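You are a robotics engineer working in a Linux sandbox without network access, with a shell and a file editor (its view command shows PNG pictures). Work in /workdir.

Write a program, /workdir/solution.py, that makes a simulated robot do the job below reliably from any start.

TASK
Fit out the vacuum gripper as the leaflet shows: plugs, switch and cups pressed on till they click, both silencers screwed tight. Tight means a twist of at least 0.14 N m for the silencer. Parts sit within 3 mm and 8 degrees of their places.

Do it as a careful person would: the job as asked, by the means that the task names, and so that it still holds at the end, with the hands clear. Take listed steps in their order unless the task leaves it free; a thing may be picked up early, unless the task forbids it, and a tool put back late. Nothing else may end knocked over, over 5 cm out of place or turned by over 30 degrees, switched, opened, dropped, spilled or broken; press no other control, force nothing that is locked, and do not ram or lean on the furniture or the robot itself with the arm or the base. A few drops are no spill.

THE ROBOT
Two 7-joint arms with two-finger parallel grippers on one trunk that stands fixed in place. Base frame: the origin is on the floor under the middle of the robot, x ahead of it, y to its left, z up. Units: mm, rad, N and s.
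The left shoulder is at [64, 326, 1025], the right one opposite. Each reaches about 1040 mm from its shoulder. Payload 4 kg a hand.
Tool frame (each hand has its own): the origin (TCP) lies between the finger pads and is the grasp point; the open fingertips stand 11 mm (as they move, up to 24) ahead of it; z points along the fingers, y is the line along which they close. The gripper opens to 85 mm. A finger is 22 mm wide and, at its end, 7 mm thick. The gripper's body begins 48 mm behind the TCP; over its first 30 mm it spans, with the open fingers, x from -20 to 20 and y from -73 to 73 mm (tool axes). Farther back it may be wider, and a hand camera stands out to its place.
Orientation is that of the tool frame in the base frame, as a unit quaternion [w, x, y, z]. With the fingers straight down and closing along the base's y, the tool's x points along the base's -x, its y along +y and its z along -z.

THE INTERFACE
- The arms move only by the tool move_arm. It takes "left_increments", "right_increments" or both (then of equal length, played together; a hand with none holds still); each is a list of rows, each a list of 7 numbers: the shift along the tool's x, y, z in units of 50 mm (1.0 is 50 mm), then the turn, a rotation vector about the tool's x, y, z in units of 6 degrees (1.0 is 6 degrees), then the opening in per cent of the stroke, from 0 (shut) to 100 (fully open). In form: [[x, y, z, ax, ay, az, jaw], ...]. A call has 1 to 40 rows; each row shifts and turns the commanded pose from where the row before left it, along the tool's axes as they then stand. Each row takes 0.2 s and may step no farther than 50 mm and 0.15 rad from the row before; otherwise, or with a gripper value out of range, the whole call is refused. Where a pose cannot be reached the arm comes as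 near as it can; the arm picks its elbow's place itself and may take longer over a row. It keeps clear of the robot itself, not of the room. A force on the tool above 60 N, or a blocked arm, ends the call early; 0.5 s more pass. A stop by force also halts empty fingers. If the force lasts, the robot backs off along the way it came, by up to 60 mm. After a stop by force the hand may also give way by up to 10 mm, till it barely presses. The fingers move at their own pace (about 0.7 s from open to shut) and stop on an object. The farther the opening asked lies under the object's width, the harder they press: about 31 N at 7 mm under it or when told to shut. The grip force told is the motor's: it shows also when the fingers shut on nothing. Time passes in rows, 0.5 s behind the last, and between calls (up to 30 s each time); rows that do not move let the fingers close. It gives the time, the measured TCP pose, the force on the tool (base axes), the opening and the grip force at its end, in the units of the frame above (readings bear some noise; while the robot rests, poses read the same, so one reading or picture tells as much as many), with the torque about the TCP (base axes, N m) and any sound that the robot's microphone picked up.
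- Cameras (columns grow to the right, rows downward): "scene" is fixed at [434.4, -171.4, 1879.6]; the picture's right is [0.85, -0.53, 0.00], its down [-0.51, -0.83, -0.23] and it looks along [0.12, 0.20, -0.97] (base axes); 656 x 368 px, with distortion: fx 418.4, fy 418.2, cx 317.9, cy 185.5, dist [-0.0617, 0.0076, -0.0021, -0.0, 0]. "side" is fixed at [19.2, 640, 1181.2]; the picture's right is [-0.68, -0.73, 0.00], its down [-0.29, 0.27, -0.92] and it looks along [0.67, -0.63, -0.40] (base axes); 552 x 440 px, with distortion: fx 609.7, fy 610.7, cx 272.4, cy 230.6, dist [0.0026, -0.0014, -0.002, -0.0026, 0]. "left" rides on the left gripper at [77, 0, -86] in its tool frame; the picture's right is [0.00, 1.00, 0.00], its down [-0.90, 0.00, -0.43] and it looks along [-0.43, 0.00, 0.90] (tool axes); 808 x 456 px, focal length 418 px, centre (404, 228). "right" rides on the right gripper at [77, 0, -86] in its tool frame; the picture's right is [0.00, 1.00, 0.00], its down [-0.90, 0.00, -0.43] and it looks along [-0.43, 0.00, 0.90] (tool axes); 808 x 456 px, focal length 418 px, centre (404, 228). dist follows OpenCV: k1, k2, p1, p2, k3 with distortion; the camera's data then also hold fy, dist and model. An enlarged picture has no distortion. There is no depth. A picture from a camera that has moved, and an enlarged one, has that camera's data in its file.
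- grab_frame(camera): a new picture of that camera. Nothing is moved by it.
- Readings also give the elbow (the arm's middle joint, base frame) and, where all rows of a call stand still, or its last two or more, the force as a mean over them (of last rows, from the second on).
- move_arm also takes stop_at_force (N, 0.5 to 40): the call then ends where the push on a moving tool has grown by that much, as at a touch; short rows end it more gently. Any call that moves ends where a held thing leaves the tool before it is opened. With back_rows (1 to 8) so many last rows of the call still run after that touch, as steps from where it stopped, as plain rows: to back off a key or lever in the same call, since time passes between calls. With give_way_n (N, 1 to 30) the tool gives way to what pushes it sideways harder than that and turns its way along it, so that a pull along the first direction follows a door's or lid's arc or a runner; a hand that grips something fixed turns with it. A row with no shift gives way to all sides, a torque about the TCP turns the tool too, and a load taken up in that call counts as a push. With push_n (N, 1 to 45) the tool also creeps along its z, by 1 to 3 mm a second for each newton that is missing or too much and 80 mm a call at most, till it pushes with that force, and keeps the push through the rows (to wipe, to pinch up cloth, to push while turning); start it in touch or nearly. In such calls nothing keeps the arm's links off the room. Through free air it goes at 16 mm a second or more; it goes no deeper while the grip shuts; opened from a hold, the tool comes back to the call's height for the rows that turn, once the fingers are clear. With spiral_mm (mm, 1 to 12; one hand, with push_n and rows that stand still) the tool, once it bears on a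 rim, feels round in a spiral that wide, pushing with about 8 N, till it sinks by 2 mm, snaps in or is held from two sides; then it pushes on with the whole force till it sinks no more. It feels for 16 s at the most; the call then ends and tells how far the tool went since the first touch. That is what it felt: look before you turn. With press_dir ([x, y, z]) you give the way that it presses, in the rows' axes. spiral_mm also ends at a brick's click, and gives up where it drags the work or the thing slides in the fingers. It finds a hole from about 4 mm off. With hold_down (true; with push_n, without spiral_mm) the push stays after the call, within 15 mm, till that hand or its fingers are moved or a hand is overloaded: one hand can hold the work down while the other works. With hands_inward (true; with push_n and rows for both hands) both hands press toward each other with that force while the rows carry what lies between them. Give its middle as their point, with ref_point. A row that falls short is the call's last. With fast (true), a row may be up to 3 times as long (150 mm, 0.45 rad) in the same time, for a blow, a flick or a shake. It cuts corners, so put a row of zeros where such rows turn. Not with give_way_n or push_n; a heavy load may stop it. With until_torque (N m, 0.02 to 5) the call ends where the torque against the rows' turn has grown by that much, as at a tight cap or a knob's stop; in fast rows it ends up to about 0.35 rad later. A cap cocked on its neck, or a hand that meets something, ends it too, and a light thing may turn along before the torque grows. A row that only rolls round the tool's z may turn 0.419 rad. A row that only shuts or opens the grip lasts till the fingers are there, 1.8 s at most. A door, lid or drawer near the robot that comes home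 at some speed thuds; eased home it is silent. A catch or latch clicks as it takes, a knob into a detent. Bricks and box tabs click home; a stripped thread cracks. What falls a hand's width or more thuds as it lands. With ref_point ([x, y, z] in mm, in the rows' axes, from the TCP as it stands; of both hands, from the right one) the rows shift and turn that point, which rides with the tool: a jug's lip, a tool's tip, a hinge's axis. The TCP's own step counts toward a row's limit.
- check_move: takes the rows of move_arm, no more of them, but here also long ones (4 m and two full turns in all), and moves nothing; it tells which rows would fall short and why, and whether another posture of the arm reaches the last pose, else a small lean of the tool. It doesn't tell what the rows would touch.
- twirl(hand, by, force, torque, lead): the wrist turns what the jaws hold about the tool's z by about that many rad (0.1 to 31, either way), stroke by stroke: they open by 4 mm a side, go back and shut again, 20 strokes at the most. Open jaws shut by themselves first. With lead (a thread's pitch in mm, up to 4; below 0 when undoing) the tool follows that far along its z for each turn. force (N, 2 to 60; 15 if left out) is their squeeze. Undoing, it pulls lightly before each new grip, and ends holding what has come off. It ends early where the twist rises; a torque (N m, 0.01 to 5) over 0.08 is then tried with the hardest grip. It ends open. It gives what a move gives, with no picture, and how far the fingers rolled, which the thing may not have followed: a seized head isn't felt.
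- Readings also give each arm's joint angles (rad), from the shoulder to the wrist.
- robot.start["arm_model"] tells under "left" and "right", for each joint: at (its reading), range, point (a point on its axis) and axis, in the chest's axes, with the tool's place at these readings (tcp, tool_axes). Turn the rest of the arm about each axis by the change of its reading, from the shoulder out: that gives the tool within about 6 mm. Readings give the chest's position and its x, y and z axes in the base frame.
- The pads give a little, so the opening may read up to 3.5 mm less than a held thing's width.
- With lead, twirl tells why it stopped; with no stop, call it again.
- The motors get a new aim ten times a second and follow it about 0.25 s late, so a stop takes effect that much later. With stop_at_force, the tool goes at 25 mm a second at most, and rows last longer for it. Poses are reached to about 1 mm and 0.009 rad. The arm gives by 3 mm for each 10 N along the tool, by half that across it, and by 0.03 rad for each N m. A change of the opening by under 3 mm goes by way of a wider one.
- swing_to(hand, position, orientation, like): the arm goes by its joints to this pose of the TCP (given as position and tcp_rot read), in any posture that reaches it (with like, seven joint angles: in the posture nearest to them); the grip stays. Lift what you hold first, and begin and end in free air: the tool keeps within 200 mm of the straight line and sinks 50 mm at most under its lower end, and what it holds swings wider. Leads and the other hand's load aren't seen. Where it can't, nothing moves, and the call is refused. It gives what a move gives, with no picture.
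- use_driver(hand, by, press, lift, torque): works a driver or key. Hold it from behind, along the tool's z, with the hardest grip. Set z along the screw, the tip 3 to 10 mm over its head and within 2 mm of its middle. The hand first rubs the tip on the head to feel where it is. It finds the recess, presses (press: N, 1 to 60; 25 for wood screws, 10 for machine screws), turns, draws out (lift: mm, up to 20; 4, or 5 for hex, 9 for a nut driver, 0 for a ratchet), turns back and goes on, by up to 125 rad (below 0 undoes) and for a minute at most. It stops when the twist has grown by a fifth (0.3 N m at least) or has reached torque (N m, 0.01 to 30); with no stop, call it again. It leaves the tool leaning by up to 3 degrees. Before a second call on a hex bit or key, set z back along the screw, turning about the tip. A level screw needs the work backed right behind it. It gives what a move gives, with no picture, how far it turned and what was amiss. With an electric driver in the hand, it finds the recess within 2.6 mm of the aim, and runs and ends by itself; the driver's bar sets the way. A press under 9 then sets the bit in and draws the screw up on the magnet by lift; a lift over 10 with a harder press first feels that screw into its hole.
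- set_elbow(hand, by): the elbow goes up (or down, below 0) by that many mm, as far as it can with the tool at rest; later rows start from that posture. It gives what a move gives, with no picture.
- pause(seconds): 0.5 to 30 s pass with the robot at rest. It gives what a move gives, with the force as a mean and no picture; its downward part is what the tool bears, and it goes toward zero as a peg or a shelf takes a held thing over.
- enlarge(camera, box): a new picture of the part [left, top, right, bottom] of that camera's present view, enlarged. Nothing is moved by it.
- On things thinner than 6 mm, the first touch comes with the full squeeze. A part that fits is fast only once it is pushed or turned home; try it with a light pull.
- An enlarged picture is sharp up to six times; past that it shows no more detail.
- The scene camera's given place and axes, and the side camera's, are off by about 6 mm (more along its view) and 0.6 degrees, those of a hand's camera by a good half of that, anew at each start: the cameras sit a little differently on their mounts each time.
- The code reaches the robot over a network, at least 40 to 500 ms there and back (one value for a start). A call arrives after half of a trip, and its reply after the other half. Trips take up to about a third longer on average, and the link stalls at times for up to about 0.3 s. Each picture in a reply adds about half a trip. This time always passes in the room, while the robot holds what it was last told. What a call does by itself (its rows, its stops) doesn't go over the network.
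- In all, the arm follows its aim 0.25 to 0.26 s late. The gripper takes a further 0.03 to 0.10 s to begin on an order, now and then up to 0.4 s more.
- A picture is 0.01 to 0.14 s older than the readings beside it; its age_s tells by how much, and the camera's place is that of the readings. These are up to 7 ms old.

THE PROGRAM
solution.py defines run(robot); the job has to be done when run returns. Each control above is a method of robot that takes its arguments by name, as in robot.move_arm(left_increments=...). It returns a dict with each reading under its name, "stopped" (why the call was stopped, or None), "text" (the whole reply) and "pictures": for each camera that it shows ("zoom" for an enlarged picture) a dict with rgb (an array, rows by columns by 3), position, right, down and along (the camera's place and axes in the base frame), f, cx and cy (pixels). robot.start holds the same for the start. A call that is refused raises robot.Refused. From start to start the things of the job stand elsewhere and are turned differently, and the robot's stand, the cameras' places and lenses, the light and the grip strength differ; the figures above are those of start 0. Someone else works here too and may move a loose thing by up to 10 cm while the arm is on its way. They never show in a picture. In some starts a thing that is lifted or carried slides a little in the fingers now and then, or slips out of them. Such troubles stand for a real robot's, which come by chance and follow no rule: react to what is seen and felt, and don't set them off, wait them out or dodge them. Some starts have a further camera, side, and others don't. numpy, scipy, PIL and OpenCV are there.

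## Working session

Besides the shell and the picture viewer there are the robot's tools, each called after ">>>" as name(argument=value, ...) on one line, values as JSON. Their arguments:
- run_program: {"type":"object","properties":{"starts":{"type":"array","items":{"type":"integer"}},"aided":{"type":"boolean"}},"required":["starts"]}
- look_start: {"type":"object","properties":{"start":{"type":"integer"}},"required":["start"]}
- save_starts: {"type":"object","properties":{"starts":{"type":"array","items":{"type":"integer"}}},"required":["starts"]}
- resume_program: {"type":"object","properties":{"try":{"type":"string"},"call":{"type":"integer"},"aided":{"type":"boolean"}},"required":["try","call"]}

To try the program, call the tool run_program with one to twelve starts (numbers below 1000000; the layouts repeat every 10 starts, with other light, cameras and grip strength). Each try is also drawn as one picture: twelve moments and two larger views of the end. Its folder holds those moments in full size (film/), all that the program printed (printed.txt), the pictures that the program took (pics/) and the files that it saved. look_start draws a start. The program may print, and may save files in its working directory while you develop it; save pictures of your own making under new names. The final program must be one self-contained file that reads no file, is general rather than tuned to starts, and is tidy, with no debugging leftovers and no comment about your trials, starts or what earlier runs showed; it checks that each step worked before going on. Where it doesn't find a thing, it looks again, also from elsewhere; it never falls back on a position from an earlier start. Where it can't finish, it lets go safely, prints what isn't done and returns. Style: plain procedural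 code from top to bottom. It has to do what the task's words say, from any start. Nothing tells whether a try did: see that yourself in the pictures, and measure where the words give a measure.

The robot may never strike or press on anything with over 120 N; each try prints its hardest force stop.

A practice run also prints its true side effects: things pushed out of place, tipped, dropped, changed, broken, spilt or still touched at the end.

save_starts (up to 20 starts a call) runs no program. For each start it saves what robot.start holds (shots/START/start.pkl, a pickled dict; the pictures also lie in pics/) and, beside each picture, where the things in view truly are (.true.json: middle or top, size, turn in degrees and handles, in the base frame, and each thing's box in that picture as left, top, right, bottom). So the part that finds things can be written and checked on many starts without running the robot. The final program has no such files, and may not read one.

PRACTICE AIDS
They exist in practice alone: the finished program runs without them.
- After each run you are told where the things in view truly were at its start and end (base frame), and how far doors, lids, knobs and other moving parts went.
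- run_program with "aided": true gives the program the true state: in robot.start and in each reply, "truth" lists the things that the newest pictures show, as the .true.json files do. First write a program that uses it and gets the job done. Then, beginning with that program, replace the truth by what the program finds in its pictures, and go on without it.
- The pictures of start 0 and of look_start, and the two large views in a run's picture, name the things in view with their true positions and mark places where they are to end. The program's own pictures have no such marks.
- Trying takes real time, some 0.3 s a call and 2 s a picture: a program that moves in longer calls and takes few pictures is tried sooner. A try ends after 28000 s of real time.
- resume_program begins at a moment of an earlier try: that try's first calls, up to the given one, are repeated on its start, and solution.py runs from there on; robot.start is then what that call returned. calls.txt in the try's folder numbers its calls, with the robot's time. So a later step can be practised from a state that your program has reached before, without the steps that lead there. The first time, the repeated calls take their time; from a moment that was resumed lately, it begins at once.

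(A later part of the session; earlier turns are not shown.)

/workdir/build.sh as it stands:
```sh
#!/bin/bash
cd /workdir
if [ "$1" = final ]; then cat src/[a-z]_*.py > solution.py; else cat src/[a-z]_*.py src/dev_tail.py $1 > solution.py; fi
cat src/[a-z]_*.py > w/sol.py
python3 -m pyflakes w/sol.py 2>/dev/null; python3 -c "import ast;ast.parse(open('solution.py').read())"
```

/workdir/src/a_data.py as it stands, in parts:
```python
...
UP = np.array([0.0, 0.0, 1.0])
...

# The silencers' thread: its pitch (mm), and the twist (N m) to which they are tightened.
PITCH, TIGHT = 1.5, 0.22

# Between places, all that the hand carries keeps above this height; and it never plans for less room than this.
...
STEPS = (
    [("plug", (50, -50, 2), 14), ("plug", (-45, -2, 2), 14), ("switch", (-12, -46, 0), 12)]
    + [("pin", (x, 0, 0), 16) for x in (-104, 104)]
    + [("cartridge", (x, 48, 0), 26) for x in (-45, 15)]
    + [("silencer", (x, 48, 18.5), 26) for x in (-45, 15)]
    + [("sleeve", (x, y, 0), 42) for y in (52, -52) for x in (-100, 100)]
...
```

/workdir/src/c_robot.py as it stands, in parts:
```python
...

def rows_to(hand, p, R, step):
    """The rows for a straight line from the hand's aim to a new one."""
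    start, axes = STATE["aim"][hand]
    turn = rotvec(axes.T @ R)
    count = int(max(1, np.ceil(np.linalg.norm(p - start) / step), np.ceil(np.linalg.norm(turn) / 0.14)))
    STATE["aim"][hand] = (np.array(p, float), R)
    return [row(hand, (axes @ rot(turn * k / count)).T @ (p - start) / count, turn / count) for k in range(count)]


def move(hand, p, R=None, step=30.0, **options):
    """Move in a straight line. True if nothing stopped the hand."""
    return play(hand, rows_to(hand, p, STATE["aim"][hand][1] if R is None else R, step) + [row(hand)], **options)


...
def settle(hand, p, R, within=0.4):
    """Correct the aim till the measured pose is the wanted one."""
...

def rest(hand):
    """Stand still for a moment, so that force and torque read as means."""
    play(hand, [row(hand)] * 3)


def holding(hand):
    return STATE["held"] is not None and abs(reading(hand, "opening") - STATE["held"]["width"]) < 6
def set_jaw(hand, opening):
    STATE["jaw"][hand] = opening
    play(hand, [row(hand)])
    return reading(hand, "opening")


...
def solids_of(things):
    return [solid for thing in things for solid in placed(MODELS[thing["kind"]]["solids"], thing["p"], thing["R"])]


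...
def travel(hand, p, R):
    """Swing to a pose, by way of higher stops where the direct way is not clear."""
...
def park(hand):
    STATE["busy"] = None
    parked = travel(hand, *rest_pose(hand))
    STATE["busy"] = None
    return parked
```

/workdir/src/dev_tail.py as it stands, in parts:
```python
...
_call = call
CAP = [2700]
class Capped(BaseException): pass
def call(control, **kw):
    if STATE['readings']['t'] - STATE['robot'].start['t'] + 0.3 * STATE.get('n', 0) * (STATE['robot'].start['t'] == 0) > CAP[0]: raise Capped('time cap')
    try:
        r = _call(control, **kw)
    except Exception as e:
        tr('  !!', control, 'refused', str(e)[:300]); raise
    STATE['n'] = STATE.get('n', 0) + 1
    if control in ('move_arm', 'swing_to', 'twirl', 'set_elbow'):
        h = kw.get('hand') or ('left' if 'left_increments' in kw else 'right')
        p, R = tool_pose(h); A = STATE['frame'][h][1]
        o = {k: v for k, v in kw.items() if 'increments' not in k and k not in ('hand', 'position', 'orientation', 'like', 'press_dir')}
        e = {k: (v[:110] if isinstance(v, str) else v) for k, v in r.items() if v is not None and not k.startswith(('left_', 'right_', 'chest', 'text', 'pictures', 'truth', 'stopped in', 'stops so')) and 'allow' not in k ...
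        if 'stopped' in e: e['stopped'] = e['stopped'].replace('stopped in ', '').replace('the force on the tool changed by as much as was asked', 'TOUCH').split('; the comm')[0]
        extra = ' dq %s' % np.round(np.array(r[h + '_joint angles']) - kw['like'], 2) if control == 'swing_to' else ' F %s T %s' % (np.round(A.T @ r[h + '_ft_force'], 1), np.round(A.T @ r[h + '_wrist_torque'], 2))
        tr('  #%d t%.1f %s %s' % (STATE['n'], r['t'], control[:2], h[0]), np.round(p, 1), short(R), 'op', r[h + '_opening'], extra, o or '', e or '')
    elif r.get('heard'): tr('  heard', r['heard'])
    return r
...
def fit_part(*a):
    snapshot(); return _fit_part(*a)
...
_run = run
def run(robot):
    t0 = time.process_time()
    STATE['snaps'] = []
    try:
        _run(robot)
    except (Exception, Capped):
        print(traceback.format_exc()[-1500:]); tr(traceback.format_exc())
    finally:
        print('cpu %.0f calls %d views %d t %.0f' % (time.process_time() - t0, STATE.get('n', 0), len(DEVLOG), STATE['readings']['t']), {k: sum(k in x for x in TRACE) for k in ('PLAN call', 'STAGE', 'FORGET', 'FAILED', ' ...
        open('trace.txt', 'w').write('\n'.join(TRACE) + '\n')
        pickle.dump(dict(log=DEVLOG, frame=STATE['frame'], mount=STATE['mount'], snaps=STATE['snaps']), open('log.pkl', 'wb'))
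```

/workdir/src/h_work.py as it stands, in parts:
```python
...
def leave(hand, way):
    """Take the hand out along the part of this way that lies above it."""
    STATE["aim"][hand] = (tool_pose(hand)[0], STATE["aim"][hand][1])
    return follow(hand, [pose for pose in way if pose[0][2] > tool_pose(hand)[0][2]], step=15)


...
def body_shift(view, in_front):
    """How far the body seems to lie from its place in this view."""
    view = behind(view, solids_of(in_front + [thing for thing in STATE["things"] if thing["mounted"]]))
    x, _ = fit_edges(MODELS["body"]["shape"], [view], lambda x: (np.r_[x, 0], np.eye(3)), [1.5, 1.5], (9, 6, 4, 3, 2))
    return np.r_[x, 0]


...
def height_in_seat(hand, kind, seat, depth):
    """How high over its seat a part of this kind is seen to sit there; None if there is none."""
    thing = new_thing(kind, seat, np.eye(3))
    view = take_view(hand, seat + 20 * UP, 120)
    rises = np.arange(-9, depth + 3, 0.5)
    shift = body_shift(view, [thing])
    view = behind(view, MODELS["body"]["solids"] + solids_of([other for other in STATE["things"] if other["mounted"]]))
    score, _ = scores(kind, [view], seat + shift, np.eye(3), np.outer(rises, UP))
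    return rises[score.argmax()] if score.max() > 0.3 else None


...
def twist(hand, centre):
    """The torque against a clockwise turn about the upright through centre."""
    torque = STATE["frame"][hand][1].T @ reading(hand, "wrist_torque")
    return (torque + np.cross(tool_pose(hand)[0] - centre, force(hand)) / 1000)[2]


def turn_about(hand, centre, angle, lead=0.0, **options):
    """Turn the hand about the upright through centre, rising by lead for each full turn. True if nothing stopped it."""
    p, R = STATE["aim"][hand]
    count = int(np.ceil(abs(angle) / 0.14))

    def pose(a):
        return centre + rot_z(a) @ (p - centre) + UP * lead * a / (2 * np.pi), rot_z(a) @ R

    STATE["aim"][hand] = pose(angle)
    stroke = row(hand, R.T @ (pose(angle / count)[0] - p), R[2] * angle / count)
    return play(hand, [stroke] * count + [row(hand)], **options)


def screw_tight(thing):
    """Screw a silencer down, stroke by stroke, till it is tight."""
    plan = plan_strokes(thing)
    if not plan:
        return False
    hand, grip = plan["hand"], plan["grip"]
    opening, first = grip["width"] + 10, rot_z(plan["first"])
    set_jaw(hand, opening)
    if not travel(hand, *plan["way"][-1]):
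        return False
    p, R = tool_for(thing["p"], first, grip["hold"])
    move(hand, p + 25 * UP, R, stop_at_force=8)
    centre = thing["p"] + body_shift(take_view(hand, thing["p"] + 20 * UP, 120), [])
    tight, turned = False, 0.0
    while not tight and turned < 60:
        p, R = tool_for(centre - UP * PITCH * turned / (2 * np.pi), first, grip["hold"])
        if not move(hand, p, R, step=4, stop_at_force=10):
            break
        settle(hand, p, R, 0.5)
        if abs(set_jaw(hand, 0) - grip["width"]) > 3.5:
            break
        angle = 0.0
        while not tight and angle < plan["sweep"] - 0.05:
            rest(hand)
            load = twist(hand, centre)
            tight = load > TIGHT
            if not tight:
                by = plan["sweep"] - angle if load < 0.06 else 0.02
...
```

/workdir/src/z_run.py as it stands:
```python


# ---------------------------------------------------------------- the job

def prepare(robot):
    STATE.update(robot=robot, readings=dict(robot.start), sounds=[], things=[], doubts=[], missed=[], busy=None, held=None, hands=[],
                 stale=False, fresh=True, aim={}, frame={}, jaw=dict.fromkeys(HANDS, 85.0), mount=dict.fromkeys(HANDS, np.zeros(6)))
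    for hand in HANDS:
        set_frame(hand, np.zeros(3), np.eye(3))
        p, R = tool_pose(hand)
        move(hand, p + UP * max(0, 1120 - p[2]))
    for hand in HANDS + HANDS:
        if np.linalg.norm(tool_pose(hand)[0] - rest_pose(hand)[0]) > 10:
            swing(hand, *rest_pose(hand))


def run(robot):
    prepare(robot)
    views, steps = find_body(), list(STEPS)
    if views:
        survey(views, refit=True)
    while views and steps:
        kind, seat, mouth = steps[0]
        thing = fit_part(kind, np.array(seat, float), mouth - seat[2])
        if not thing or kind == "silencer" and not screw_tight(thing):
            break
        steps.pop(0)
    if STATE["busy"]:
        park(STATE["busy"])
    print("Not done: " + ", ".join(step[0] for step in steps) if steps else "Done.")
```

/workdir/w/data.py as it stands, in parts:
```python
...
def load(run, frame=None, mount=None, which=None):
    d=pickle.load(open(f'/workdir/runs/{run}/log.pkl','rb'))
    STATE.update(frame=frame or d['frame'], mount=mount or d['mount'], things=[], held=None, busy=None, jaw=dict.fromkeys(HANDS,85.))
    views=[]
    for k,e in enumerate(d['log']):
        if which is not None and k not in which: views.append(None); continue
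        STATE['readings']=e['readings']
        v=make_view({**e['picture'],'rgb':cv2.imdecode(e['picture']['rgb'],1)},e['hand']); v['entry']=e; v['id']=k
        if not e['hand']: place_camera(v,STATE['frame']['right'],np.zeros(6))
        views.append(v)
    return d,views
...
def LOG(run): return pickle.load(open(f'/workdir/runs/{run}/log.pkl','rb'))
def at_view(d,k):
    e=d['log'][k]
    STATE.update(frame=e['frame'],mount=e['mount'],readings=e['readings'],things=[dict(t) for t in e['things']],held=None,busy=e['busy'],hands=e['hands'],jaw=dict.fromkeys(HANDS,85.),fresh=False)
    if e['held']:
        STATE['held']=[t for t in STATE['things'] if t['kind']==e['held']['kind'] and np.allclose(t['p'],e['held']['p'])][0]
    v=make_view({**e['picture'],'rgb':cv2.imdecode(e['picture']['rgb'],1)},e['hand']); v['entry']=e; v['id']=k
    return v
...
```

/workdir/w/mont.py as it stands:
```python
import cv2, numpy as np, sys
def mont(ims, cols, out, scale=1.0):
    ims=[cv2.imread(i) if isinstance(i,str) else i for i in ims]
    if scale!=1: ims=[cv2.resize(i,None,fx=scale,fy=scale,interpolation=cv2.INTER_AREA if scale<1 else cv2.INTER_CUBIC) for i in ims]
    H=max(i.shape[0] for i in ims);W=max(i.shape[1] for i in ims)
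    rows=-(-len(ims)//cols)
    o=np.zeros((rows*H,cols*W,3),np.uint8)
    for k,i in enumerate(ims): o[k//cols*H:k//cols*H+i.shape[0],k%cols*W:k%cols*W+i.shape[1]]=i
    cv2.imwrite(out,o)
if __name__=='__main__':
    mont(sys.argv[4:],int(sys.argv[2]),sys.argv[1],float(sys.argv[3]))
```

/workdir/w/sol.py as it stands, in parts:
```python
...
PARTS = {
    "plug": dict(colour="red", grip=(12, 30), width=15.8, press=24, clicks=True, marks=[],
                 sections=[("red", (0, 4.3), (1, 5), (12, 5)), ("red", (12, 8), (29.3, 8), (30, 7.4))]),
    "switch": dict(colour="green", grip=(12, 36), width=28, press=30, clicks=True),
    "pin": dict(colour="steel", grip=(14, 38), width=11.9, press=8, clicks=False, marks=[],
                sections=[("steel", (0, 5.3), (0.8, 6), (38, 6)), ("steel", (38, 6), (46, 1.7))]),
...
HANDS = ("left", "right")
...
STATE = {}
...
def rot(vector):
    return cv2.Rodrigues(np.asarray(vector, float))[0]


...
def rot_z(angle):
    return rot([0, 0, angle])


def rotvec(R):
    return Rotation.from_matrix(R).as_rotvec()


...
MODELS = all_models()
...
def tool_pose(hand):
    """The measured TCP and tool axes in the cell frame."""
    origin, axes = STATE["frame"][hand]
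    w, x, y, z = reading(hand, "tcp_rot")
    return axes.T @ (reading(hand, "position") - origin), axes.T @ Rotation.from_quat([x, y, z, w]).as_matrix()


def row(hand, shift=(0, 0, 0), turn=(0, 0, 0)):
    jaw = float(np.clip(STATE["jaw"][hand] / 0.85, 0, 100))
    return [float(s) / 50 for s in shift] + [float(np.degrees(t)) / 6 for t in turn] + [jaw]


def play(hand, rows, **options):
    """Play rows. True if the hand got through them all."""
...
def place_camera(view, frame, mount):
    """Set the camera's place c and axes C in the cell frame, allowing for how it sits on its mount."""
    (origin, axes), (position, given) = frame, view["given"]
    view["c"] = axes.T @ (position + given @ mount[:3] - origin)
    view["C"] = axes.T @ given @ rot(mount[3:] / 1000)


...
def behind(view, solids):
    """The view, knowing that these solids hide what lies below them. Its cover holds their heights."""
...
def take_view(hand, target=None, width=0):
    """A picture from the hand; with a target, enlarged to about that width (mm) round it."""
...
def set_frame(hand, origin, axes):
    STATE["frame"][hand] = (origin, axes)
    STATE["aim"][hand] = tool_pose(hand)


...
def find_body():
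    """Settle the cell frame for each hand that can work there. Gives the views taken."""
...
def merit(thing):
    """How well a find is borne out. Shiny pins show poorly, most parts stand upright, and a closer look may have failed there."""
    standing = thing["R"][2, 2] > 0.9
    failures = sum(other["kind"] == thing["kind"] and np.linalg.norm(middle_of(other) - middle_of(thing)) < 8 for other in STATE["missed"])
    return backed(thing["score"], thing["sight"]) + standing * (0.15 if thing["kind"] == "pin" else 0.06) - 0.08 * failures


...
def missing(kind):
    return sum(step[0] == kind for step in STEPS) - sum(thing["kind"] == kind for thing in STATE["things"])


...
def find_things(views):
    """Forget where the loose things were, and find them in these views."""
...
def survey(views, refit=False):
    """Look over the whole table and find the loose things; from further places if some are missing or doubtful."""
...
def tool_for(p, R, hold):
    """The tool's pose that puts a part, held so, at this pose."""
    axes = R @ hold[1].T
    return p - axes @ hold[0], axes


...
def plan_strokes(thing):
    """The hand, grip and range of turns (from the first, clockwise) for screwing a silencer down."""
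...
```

```bash
cd /workdir && sed -n 3,50p runs/016_start7/trace.txt | grep '#' | cut -c1-140; grep '#' runs/017_start7/trace.txt | sed -n 3,32p | cut -c1-140
```

```text
  #410 t930.1 sw r [-44.5  48.  109.1] y-140 l0 op 38.6  dq [-0.01 -0.   -0.    0.   -0.   -0.    0.  ]  
  #411 t932.1 mo r [-45.3  48.3  85.9] y-140 l0 op 38.6  F [-0.2  0.1 -0.9] T [ 0.03 -0.01 -0.03] {'stop_at_force': 8} 
  #414 t936.8 mo r [-44.3  48.4  62. ] y-140 l0 op 38.6  F [-0.2 -0.5 -0.7] T [ 0.02 -0.04 -0.04] {'stop_at_force': 10} 
  #415 t938.3 mo r [-44.1  48.1  62.7] y-140 l0 op 29.2  F [ 0.3 -0.8  0.3] T [-0.04 -0.06 -0.01]  
  #416 t941.3 mo r [-43.8  46.7  62.3] y151 l0 op 29.2  F [ 2.1 -2.3  0.1] T [ 0.04 -0.01 -0.02] {'until_torque': 0.1} 
  #417 t942.8 mo r [-43.9  46.7  62.3] y151 l-0 op 29.2  F [ 2.9 -2.3  0.7] T [ 0.03 -0.04  0.02]  
  #418 t945.7 mo r [-45.1  46.1  62.2] y83 l-0 op 29.2  F [ 1.7 -4.1  1.1] T [-0.17 -0.06  0.02] {'until_torque': 0.1} 
  #419 t947.3 mo r [-45.1  46.1  62.2] y83 l-0 op 29.2  F [ 1.8 -3.9  1.2] T [-0.14 -0.01  0.  ]  
  #420 t950.2 mo r [-46.1  47.1  61.8] y14 l-0 op 29.2  F [-1.2 -2.5 -1.3] T [ 0.11 -0.03  0.04] {'until_torque': 0.1} 
  #421 t951.7 mo r [-46.1  47.1  61.8] y14 l-0 op 29.2  F [ 0.4 -3.  -0.7] T [0.04 0.04 0.01]  
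  #422 t953.1 mo r [-44.9  48.   62.4] y14 l-0 op 38.6  F [-0.2  1.1 -0.5] T [0. 0. 0.]  
  #423 t959.4 mo r [-45.3  48.3  62.5] y-140 l0 op 38.6  F [-0.6 -0.1 -0.1] T [-0.04  0.03  0.01]  
  #424 t960.8 mo r [-45.5  48.3  62.3] y-140 l0 op 38.6  F [-0.8  0.5 -0.4] T [ 0.02 -0.02 -0.01] {'stop_at_force': 10} 
  #425 t962.1 mo r [-44.7  47.7  62.5] y-140 l0 op 29.4  F [ 1.2 -1.8  0.7] T [-0.04 -0.01  0.  ]  
  #426 t965.0 mo r [-44.6  47.2  62.2] y151 l0 op 29.4  F [ 1.3 -2.5  0. ] T [0.02 0.01 0.01] {'until_torque': 0.1} 
  #427 t966.5 mo r [-44.6  47.2  62.2] y151 l0 op 29.4  F [ 2.4 -2.5  0.1] T [ 0.08 -0.02  0.  ]  
  #428 t969.5 mo r [-45.2  46.9  61.8] y82 l0 op 29.4  F [-0.8 -1.3  0.5] T [ 0.   -0.01  0.04] {'until_torque': 0.1} 
  #429 t971.0 mo r [-45.2  46.9  61.8] y82 l0 op 29.4  F [-0.4 -3.  -0.4] T [ 0.04 -0.02  0.03]  
  #430 t973.9 mo r [-45.6  47.4  61.6] y14 l0 op 29.4  F [ 1.  -3.5  0. ] T [0.04 0.01 0.01] {'until_torque': 0.1} 
  #431 t975.5 mo r [-45.6  47.4  61.6] y14 l0 op 29.4  F [ 2.6 -2.8  0.3] T [0.05 0.04 0.03]  
  #432 t977.4 mo r [-45.   47.9  61.9] y14 l0 op 38.7  F [-0.8 -0.  -0.1] T [-0.04 -0.01 -0.01]  
  #433 t983.7 mo r [-44.3  47.9  62.1] y-140 l-0 op 38.7  F [0.5 0.1 0.1] T [ 0.   -0.04  0.01]  
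  #434 t985.0 mo r [-44.4  47.8  62.2] y-140 l-0 op 38.7  F [-0.2 -0.2  0.4] T [0.01 0.   0.03] {'stop_at_force': 10} 
  #435 t986.4 mo r [-44.3  47.9  62.2] y-140 l-0 op 29.4  F [ 0.2 -0.6  0.7] T [ 0.01 -0.02  0.03]  
  #436 t989.3 mo r [-44.4  47.1  62.1] y151 l-0 op 29.4  F [ 2.6 -3.6  0.7] T [0.11 0.03 0.03] {'until_torque': 0.1} 
  #437 t990.9 mo r [-44.4  47.1  62.1] y151 l-0 op 29.4  F [ 1.2 -2.6  0.6] T [ 0.06 -0.03 -0.01]  
  #438 t993.8 mo r [-45.1  46.5  61.7] y82 l-0 op 29.4  F [ 0.3 -3.5  1.4] T [-0.21 -0.01  0.03] {'until_torque': 0.1} 
  #439 t995.4 mo r [-45.1  46.5  61.7] y82 l-0 op 29.4  F [-0.1 -4.1  0.6] T [-0.19 -0.04  0.01]  
  #440 t998.3 mo r [-45.6  47.2  61.4] y14 l-0 op 29.4  F [-0.3 -4.1  0.1] T [ 0.04 -0.01  0.02] {'until_torque': 0.1} 
  #441 t999.8 mo r [-45.6  47.2  61.4] y14 l-0 op 29.4  F [ 0.2 -4.5 -0.3] T [0. 0. 0.]  
  #411 t933.0 mo r [-46.   47.9  86.4] y-140 l0 op 38.6  F [ 0.1  0.1 -0.6] T [-0.01  0.01 -0.04] {'stop_at_force': 8} 
  #412 t935.5 mo r [-44.8  48.8  62.5] y-140 l0 op 38.6  F [ 0.6  0.6 -0.3] T [ 0.01 -0.01  0.02] {'stop_at_force': 10} 
  #413 t937.1 mo r [-44.1  48.2  62.5] y-140 l0 op 28.9  F [ 2.1 -2.5  0.9] T [-0.06 -0.06 -0.02]  
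  #414 t943.4 mo r [-45.7  47.2  61.5] y14 l-0 op 28.9  F [-0.9 -4.3 -0.1] T [-0.05  0.12  0.04]  
  #415 t945.1 mo r [-45.8  47.2  61.6] y14 l-0 op 39.1  F [ 0.1 -0.1 -0.1] T [ 0.01 -0.01 -0.03]  
  #416 t951.5 mo r [-44.9  48.2  62.4] y-140 l0 op 39.1  F [-0.   0.4  0.9] T [-0.04  0.02 -0.01]  
  #417 t952.8 mo r [-44.9  48.   62.7] y-140 l0 op 39.1  F [ 0.9 -0.5 -0.3] T [-0.01 -0.01 -0.03] {'stop_at_force': 10} 
  #418 t954.2 mo r [-44.7  47.8  62.8] y-140 l0 op 29.2  F [-0.4 -0.8  1. ] T [-0.02 -0.01  0.02]  
  #419 t960.5 mo r [-45.5  47.2  61.9] y14 l-0 op 29.2  F [ 1.9 -3.6  0.3] T [ 0.02 -0.04  0.02]  
  #420 t962.3 mo r [-45.5  48.   62. ] y14 l-0 op 39.1  F [ 0.4 -0.4  0.3] T [ 0.01 -0.04  0.05]  
  #421 t968.7 mo r [-45.9  48.9  62.5] y-140 l-0 op 39.1  F [-0.2  1.1 -0.5] T [-0.01  0.03  0.01]  
  #422 t970.0 mo r [-45.8  48.8  62.4] y-140 l-0 op 39.1  F [-0.6  0.5  0.2] T [-0.03 -0.04  0.01] {'stop_at_force': 10} 
  #423 t971.4 mo r [-44.8  47.5  62.5] y-140 l-0 op 29.1  F [ 2.5 -2.4  1.2] T [-0.03 -0.    0.02]  
  #424 t977.7 mo r [-45.2  47.4  61.6] y14 l-0 op 29.1  F [-0.3 -2.7 -1.1] T [0.05 0.02 0.04]  
  #425 t979.1 mo r [-44.3  48.5  62.7] y14 l-0 op 38.7  F [-0.1 -0.5  0. ] T [ 0.02  0.01 -0.01]  
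  #426 t985.4 mo r [-44.7  48.4  62.4] y-140 l-0 op 38.7  F [ 0.6 -0.3 -0.5] T [ 0.01 -0.01 -0.02]  
  #427 t986.7 mo r [-44.6  48.4  62.3] y-140 l-0 op 38.7  F [-0.8 -0.   0.4] T [ 0.01 -0.04 -0.02] {'stop_at_force': 10} 
  #428 t988.1 mo r [-44.1  47.9  62.4] y-140 l-0 op 28.8  F [ 1.3 -1.8  0.9] T [-0.01 -0.05 -0.02]  
  #429 t994.4 mo r [-46.   47.2  61.7] y14 l-0 op 28.8  F [-0.7 -3.5 -0.9] T [ 0.02 -0.01  0.02]  
  #430 t995.7 mo r [-44.6  48.6  62.7] y14 l0 op 38.8  F [-0.6 -0.5  0.1] T [-0.03 -0.01  0.02]  
  #431 t1002.0 mo r [-44.3  48.4  62.5] y-140 l-0 op 38.8  F [-0.1 -0.1  0.2] T [-0.01  0.02 -0.01]  
  #432 t1003.4 mo r [-44.3  48.   62. ] y-140 l-0 op 38.8  F [-0.1  0.1  0.3] T [-0.02  0.02  0.  ] {'stop_at_force': 10} 
  #433 t1004.7 mo r [-44.2  47.9  62.2] y-140 l-0 op 29.0  F [ 0.8 -0.1  0.4] T [ 0.02 -0.02  0.  ]  
  #434 t1011.0 mo r [-45.9  47.2  61.4] y14 l-0 op 29.0  F [-0.6 -2.9 -0.3] T [-0.15  0.02 -0.05]  
  #435 t1012.4 mo r [-45.3  48.4  61.5] y14 l-0 op 39.0  F [0.6 0.4 0.3] T [ 0.   -0.03  0.  ]  
  #436 t1018.7 mo r [-44.6  48.2  63. ] y-140 l0 op 39.0  F [-0.4 -0.4  0.4] T [ 0.   -0.03 -0.01]  
  #437 t1020.0 mo r [-44.8  48.   62.7] y-140 l0 op 39.0  F [-0.2  0.1 -0.9] T [ 0.02  0.01 -0.01] {'stop_at_force': 10} 
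  #438 t1021.4 mo r [-44.5  47.8  62.9] y-140 l0 op 29.5  F [ 1.  -1.  -0.4] T [-0.03  0.01  0.01]  
  #440 t1023.4 mo r [-44.5  47.7  62.8] y-146 l0 op 28.7  F [ 0.1 -0.6  0.5] T [ 0.02 -0.02 -0.05]  
  #441 t1024.9 mo r [-44.5  47.7  62.8] y-146 l0 op 28.7  F [ 0.4 -0.8  0.6] T [-0.05  0.02 -0.03]  
```

```bash
cd /workdir && cat > w/exp.py <<'E'
CAP[0]=200
def _run(robot):
    STATE.update(robot=robot, readings=dict(robot.start), sounds=[], things=[], doubts=[], busy=None, held=None, hands=[], aim={}, frame={}, jaw=dict(left=85,right=85), mount=dict.fromkeys(HANDS, np.zeros(6)))
    h='right'; set_frame(h,np.zeros(3),np.eye(3))
    def t(name,rows,n=1):
        a,A=tool_pose(h)
        for _ in range(n): play(h,rows)
        b,B=tool_pose(h); print(name,(b-a)@A,rotvec(A.T@B))
    t('0.033 x80',[row(h,(0,0,-0.033))]*40,2)
    t('0.1 x40',[row(h,(0,0,-0.1))]*40)
    t('0.3 x40',[row(h,(0.3,0,0))]*40)
    t('0.033+roll x80',[row(h,(0,0,-0.033),(0,0,0.01))]*40,2)
    t('0.1+roll x20',[row(h,(0,0,-0.1),(0,0,-0.05))]*20)
    t('1.41,.26 x30',[row(h,(0.26,0,-1.41))]*30)
    t('.033+big roll x40',[row(h,(0,0,-0.1),(0,0,0.14))]*10+[row(h,(0,0,-0.1),(0,0,-0.14))]*10,2)
E
./build.sh w/exp.py
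```

```text
(no output)
```

>>> run_program(starts=[7], aided=true)

```text
start 7: the program ran to its end; ended at 76 s after 10 calls; force stops 0; side effects: none; picture: runs/018_start7/film.png
truly, at the start (base frame, mm): spacer sleeve middle [637.0, -200.0, 755.0], turned 45.0 degrees; spacer sleeve middle [465.0, -279.0, 755.0], turned 9.0 degrees; spacer sleeve middle [376.0, -555.0, 755.0], turned -179.0 degrees; spacer sleeve middle [173.0, -715.0, 755.0], turned -156.0 degrees; pump cartridge middle [599.0, -374.0, 766.0], turned 159.0 degrees; locating pin middle [391.0, -484.0, 763.0], turned 117.0 degrees; pump cartridge middle [390.0, -409.0, 766.0], turned -23.0 degrees; locating pin middle [826.0, -350.0, 763.0], turned -10.0 degrees; suction cup middle [446.0, -395.0, 757.0], turned -123.0 degrees; suction cup middle [583.0, -244.0, 757.0], turned 123.0 degrees; suction cup middle [472.0, -704.0, 757.0], turned -11.0 degrees; suction cup middle [328.0, -398.0, 757.0], turned -80.0 degrees; silencer middle [646.0, -125.0, 762.0], turned 117.0 degrees; blanking plug middle [366.0, -803.0, 755.0], turned -42.0 degrees; silencer middle [237.0, -587.0, 762.0], turned -46.0 degrees; blanking plug middle [295.0, -859.0, 755.0], turned 145.0 degrees
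truly, at the end (base frame, mm): spacer sleeve middle [637.0, -200.0, 755.0], turned 45.0 degrees; spacer sleeve middle [465.0, -279.0, 755.0], turned 9.0 degrees; spacer sleeve middle [376.0, -555.0, 755.0], turned -179.0 degrees; spacer sleeve middle [173.0, -715.0, 755.0], turned -156.0 degrees; pump cartridge middle [599.0, -374.0, 766.0], turned 159.0 degrees; locating pin middle [391.0, -484.0, 763.0], turned 117.0 degrees; pump cartridge middle [390.0, -409.0, 766.0], turned -23.0 degrees; locating pin middle [826.0, -350.0, 763.0], turned -10.0 degrees; suction cup middle [446.0, -395.0, 757.0], turned -123.0 degrees; suction cup middle [583.0, -244.0, 757.0], turned 123.0 degrees; suction cup middle [472.0, -704.0, 757.0], turned -11.0 degrees; suction cup middle [328.0, -398.0, 757.0], turned -80.0 degrees; silencer middle [646.0, -125.0, 762.0], turned 117.0 degrees; blanking plug middle [366.0, -803.0, 755.0], turned -42.0 degrees; silencer middle [237.0, -587.0, 762.0], turned -46.0 degrees; blanking plug middle [295.0, -859.0, 755.0], turned 145.0 degrees
0.033 x80 [0. 0. 0.] [0. 0. 0.]
0.1 x40 [-0.1  0.1 -3.6] [0. 0. 0.]
0.3 x40 [12.6  0.4 -0.6] [0. 0. 0.]
0.033+roll x80 [-0.4 -0.3 -0.1] [0.   0.   0.79]
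0.1+roll x20 [-0.21 -0.36 -1.9 ] [-0.01 -0.   -1.  ]
1.41,.26 x30 [  8.62   0.83 -41.3 ] [-0. -0.  0.]
.033+big roll x40 [-0.16 -0.23 -3.5 ] [-0.  0. -0.]
cpu 0 calls 10 views 0 t 75 {}
```

```bash
cd /workdir && python3 - <<'E'
def sub(f, a, b, n=1):
    s=open(f).read(); assert s.count(a)>=1, (f,a[:60]); open(f,'w').write(s.replace(a,b,n))
f='src/c_robot.py'
s=open(f).read()
i=s.index('def rows_to('); j=s.index('def move(')
s=s[:i]+'''def rows_to(hand, p, R, step=30.0):
    """The rows for a straight line from the hand's aim to a new one, in whole tenths of a millimetre."""
    start, start_axes = at, axes = STATE["aim"][hand]
    whole_turn, rows = rotvec(start_axes.T @ R), []
    count = int(max(1, np.ceil(np.linalg.norm(p - start) / step), np.ceil(np.linalg.norm(whole_turn) / 0.14)))
    for share in np.arange(1, count + 1) / count:
        shift = np.round((start + share * (p - start) - at) @ axes, 1)
        turn = np.round(rotvec(axes.T @ start_axes @ rot(share * whole_turn)), 3)
        rows.append(row(hand, shift, turn))
        at, axes = at + axes @ shift, axes @ rot(turn)
    STATE["aim"][hand] = (at, axes)
    return rows


'''+s[j:]
open(f,'w').write(s)

f='src/h_work.py'
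s=open(f).read()
i=s.index('def turn_about(')
s=s[:i]+'''def turn_about(hand, centre, angle, lead=0.0, **options):
    """Turn the hand about the upright through centre, rising by lead for each full turn. True if nothing stopped it."""
    p, R = STATE["aim"][hand]
    rows = []
    for a in np.linspace(0, angle, 1 + int(np.ceil(abs(angle) / 0.135)))[1:]:
        rows += rows_to(hand, centre + rot_z(a) @ (p - centre) + UP * lead * a / (2 * np.pi), rot_z(a) @ R)
    return play(hand, rows + [row(hand)], **options)


def turn_till_tight(plan, centre):
    """Turn the silencer at centre stroke by stroke, and in small steps once the twist rises. True if it got tight."""
    hand, grip = plan["hand"], plan["grip"]
    turned, small_steps, firm_steps = 0.0, 0, 0
    for _ in range(30):
        p, R = tool_for(centre - UP * min(THREAD, PITCH * turned / (2 * np.pi)), rot_z(plan["first"]), grip["hold"])
        if turned > 45 or not move(hand, p, R, step=4, stop_at_force=10):
            return False
        settle(hand, p, R, 1.0)
        if abs(set_jaw(hand, 0) - grip["width"]) > 3.5:
            return False
        angle = 0.0
        for _ in range(60):
            if small_steps:
                small_steps -= 1
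                turn_about(hand, centre, -0.035)
            elif not turn_about(hand, centre, angle - plan["sweep"], PITCH, until_torque=0.11):
                small_steps = 24
            load = twist(hand, centre)
            firm_steps += load > FIRM
            if load > TIGHT or firm_steps > 8:
                return True
            small_steps = max(small_steps, 8 * (load > 0.1))
            angle = (0.5 - rotvec(STATE["aim"][hand][1] @ R.T)[2]) % (2 * np.pi) - 0.5
            if angle > plan["sweep"] - 0.05:
                break
        turned += angle
        set_jaw(hand, grip["width"] + 10)
        turn_about(hand, centre, angle)
    return False


def screw_tight(thing):
    """Screw a silencer down. True if it is tight, and is seen to have sunk by its thread."""
    plan = plan_strokes(thing)
    if not plan:
        return False
    hand, seat = plan["hand"], thing["p"]
    set_jaw(hand, plan["grip"]["width"] + 10)
    if not travel(hand, *plan["way"][-1]):
        return False
    p, R = tool_for(seat, rot_z(plan["first"]), plan["grip"]["hold"])
    move(hand, p + 25 * UP, R, stop_at_force=8)
    tight = turn_till_tight(plan, seat + body_shift(take_view(hand, seat + 20 * UP, 120), []))
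    set_jaw(hand, plan["grip"]["width"] + 10)
    p, R = tool_pose(hand)
    leave(hand, [(p + 30 * UP, R)])
    rise = height_in_seat(hand, "silencer", seat, 3)
    leave(hand, [(np.r_[p[:2], plan["way"][-1][0][2]], R)])
    thing["p"] = seat - THREAD * UP
    return tight and (rise is None or rise < -THREAD / 2)
'''
s=s.replace('''    view = behind(view, MODELS["body"]["solids"] + solids_of([other for other in STATE["things"] if other["mounted"]]))
    score, _''','''    beside = [other for other in STATE["things"] if other["mounted"] and np.linalg.norm((other["p"] - seat)[:2]) > 1]
    view = behind(view, MODELS["body"]["solids"] + solids_of(beside))
    score, _''')
open(f,'w').write(s)
sub('src/a_data.py','''# The silencers' thread: its pitch (mm), and the twist (N m) to which they are tightened.
PITCH, TIGHT = 1.5, 0.22
''','''# The silencers' thread: its pitch and length. They are turned till the twist is TIGHT, or has long been FIRM (N m).
PITCH, THREAD = 1.5, 4.5
TIGHT, FIRM = 0.32, 0.19
''')
sub('src/c_robot.py','''def rest(hand):
    """Stand still for a moment, so that force and torque read as means."""
    play(hand, [row(hand)] * 3)


''','')
s=open('src/z_run.py').read()
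i=s.index('def run(robot)')
s=s[:i]+'''def work(steps):
    """Take the steps in order, striking each off when it is done."""
    while steps:
        kind, seat, mouth = steps[0]
        thing = fit_part(kind, np.array(seat, float), mouth - seat[2])
        if not thing or kind == "silencer" and not screw_tight(thing):
            return
        steps.pop(0)


def run(robot):
    prepare(robot)
    views, steps = find_body(), list(STEPS)
    if views:
        survey(views, refit=True)
        work(steps)
    if STATE["busy"]:
        park(STATE["busy"])
    print("Not done: " + ", ".join(step[0] for step in steps) if steps else "Done.")
'''
open('src/z_run.py','w').write(s)
sub('src/dev_tail.py','CAP = [2700]','CAP = [2900]')
sub('src/dev_tail.py',"'op', r[h + '_opening'], extra","'op', r[h + '_opening'], 'g%.0f' % r[h + '_finger_force'], extra")
E
./build.sh; cd w; cat t4.py; cat h2.py | head -20
```

```text
from data import *
import sys
for i in map(int,sys.argv[1:]):
    d,vs=load11(i); T=truth(d)
    vs=[v for v in vs if v['hand'] and v['entry']['frame'][v['hand']][0].any()]
    use=vs[-6:]+vs[:1]
    t=time.time(); found=find_things(use); print('start',i,'%.1fs'%(time.time()-t))
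    line=[]
    for th in STATE['things']:
        m=middle_of(th)
        if th['kind'] not in PARTS: continue
        e=min([np.linalg.norm(u['c']-m) for u in T if u['kind']==th['kind']]+[99])
        if e>2.5 or merit(th)<.62 or th['kind']=='pin': line.append('%s %.2f e%.1f'%(th['kind'][:3],merit(th),e)+(' %s z%s'%(m.round(),th['R'][:,2].round(1)) if e>2.5 else ''))
    print('  ',' | '.join(line))
    rest=[f for f in found if not any(clashes(f,solids_of([k])) for k in loose_parts()) and not clashes(f,MODELS['body']['solids'])]
    print('   missing',{k:missing(k) for k in PARTS if missing(k)},'best rest',[(f['kind'],float(round(merit(f),2)),middle_of(f).round().tolist()) for f in sorted(rest,key=lambda f:-merit(f))[:3]])
    pickle.dump(STATE['things'],open(f'/workdir/w/things{i}.pkl','wb'))
    mont([overlay(v,[(MODELS[t['kind']]['shape'],t['p'],t['R']) for t in STATE['things']]) for v in use[:6]],2,f'/workdir/w/s{i}.png')
from data import *
d=LOG('012_start7')
K=[k for k,e in enumerate(d['log']) if e['hand']][:17]
V=[at_view(d,k) for k in K]
e=d['log'][K[-1]+1]
for v in V: place_camera(v,e['frame']['right'],e['mount']['right'])
STATE['things']=[dict(t) for t in e['things'] if t['kind']!='pin']
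P=np.array([81,-102,-50.]); ims=[]
W=[behind(v,hiding_solids()+solids_of(loose_parts())) for v in V]
for v in W:
    s,si=scores('pin',[v],P,np.eye(3),square_grid(2,.5))
    print(v['id'],v['c'].round(),'dist %.0f'%np.linalg.norm(v['c']-P),'score %.2f sight %.2f'%(s.max(),si.mean()))
    if si.mean()>.1: ims.append(cv2.resize(crop(overlay(v,[(MODELS['pin']['shape'],P,np.eye(3))],1) if 0 else bgr(v),v,P+23*UP,45),(270,270),interpolation=cv2.INTER_CUBIC))
print([s.round() for s in edge_seeds('pin',np.eye(3),W[:10])])
t=part_near('pin',np.eye(3),W[:10],P,8); print(t['p'],t['score'],t['sight'],merit(t))
print([(t['kind'],t['p'].round(),t['R'][:,2].round(1)) for t in STATE['things'] if np.linalg.norm(t['p']-P)<70])
ims+= [ims[0]*0]*(12-len(ims))
cv2.imwrite('a.png',np.vstack([np.hstack(ims[:6]),np.hstack(ims[6:12])]))
```

```bash
cd /workdir/w && sed -i "s/things=\[\], held=None, busy=None, jaw/things=[], missed=[], held=None, busy=None, jaw/; s/held=None,busy=e\['busy'\]/held=None,missed=[],busy=e['busy']/" data.py && sed -i "/rest=\[f for f/c\    rest=[f for f in found if not clashes(f)]" t4.py && cat > h2.py <<'E'
from data import *
d=LOG('012_start7')
K=[k for k,e in enumerate(d['log']) if e['hand']][:17]
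V=[at_view(d,k) for k in K]
e=d['log'][K[-1]+1]
for v in V: place_camera(v,e['frame']['right'],e['mount']['right'])
STATE['things']=[]
for use in (V[:10],V[4:10]):
    t=time.time(); find_things(use)
    print('%.0fs'%(time.time()-t),[(t['kind'][:3],t['p'].round().tolist(),round(float(merit(t)),2)) for t in STATE['things'] if t['kind'] in ('pin','leaflet') or merit(t)<.62], {k:missing(k) for k in PARTS if missing(k)})
E
(timeout 280 python3 t4.py 0 1 2 3 4 > t4a.txt 2>&1 &) ; timeout 100 python3 h2.py; timeout 200 python3 t4.py 5 6 8 9; cat t4a.txt
```

```text
start 5 49.6s
   swi 0.66 e99.0 [  91. -104.  -32.] z[ 0. -0.  1.] | pin 0.63 e0.6 | pin 0.70 e0.9
   missing {} best rest [('pin', 0.58, [79.0, -115.0, -44.0]), ('pin', 0.53, [83.0, -119.0, -44.0]), ('pin', 0.43, [123.0, 39.0, -44.0])]
start 6 26.2s
   swi 0.57 e99.0 [ 207. -134.  -29.] z[-0.1 -1.   0. ] | pin 0.76 e1.4 | pin 0.73 e0.8
   missing {} best rest [('pin', 0.45, [-102.0, -68.0, 23.0]), ('pin', 0.39, [103.0, -83.0, -27.0]), ('pin', 0.38, [-119.0, -67.0, 23.0])]
start 8 28.2s
   swi 0.68 e99.0 [248. -28. -36.] z[ 1.  0. -0.] | sle 0.59 e0.6 | pin 0.74 e1.4 | pin 0.62 e1.3
   missing {} best rest [('pin', 0.43, [-100.0, 73.0, 23.0]), ('pin', 0.42, [162.0, -63.0, -21.0]), ('pin', 0.35, [31.0, 34.0, 23.0])]
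start 9 50.5s
   swi 0.71 e99.0 [ 349. -116.  -32.] z[ 0. -0.  1.] | sle 0.62 e1.4 | pin 0.58 e1.4 | sil 0.56 e1.5 | pin 0.52 e1.4
   missing {} best rest [('pin', 0.44, [-127.0, 45.0, -44.0]), ('pin', 0.44, [59.0, 79.0, -44.0]), ('pin', 0.43, [115.0, 176.0, -44.0])]
start 0 41.5s
   pin 0.71 e1.0 | pin 0.67 e1.2 | plu 0.49 e1.0
   missing {} best rest [('pin', 0.42, [-299.0, -142.0, -27.0]), ('pin', 0.41, [215.0, 194.0, -27.0]), ('pin', 0.38, [-218.0, 143.0, -27.0])]
start 1 30.8s
   swi 0.82 e99.0 [450.  30. -32.] z[ 0. -0.  1.] | pin 0.74 e0.8 | pin 0.66 e1.0
   missing {} best rest [('pin', 0.39, [-94.0, -9.0, 23.0]), ('pin', 0.37, [156.0, 225.0, -27.0]), ('sleeve', 0.24, [22.0, -74.0, -35.0])]
start 2 29.0s
   swi 0.71 e99.0 [235.  90. -32.] z[0. 0. 1.] | pin 0.70 e1.5 | pin 0.63 e1.7
   missing {} best rest [('pin', 0.46, [242.0, -127.0, -27.0]), ('pin', 0.46, [-296.0, -193.0, -27.0]), ('pin', 0.44, [-293.0, -163.0, -27.0])]
start 3 22.4s
   swi 0.67 e99.0 [190.  46. -32.] z[0. 0. 1.] | pin 0.71 e1.4 | pin 0.65 e1.0
   missing {} best rest [('pin', 0.46, [-14.0, -173.0, -27.0]), ('pin', 0.38, [-0.0, 67.0, 23.0]), ('pin', 0.34, [31.0, 34.0, 23.0])]
start 4 25.2s
   swi 0.72 e99.0 [ 343. -115.  -32.] z[ 0. -0.  1.] | plu 0.58 e1.2 | pin 0.77 e1.6 | pin 0.68 e1.6
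   missing {} best rest [('pin', 0.41, [-94.0, -197.0, -27.0]), ('pin', 0.37, [-228.0, 127.0, -27.0]), ('pin', 0.36, [-18.0, -147.0, -27.0])]
```

```bash
cd /workdir/w && (timeout 900 python3 h2.py > h2.txt 2>&1 &) ; cd /workdir && ./build.sh
```

```text
(no output)
```

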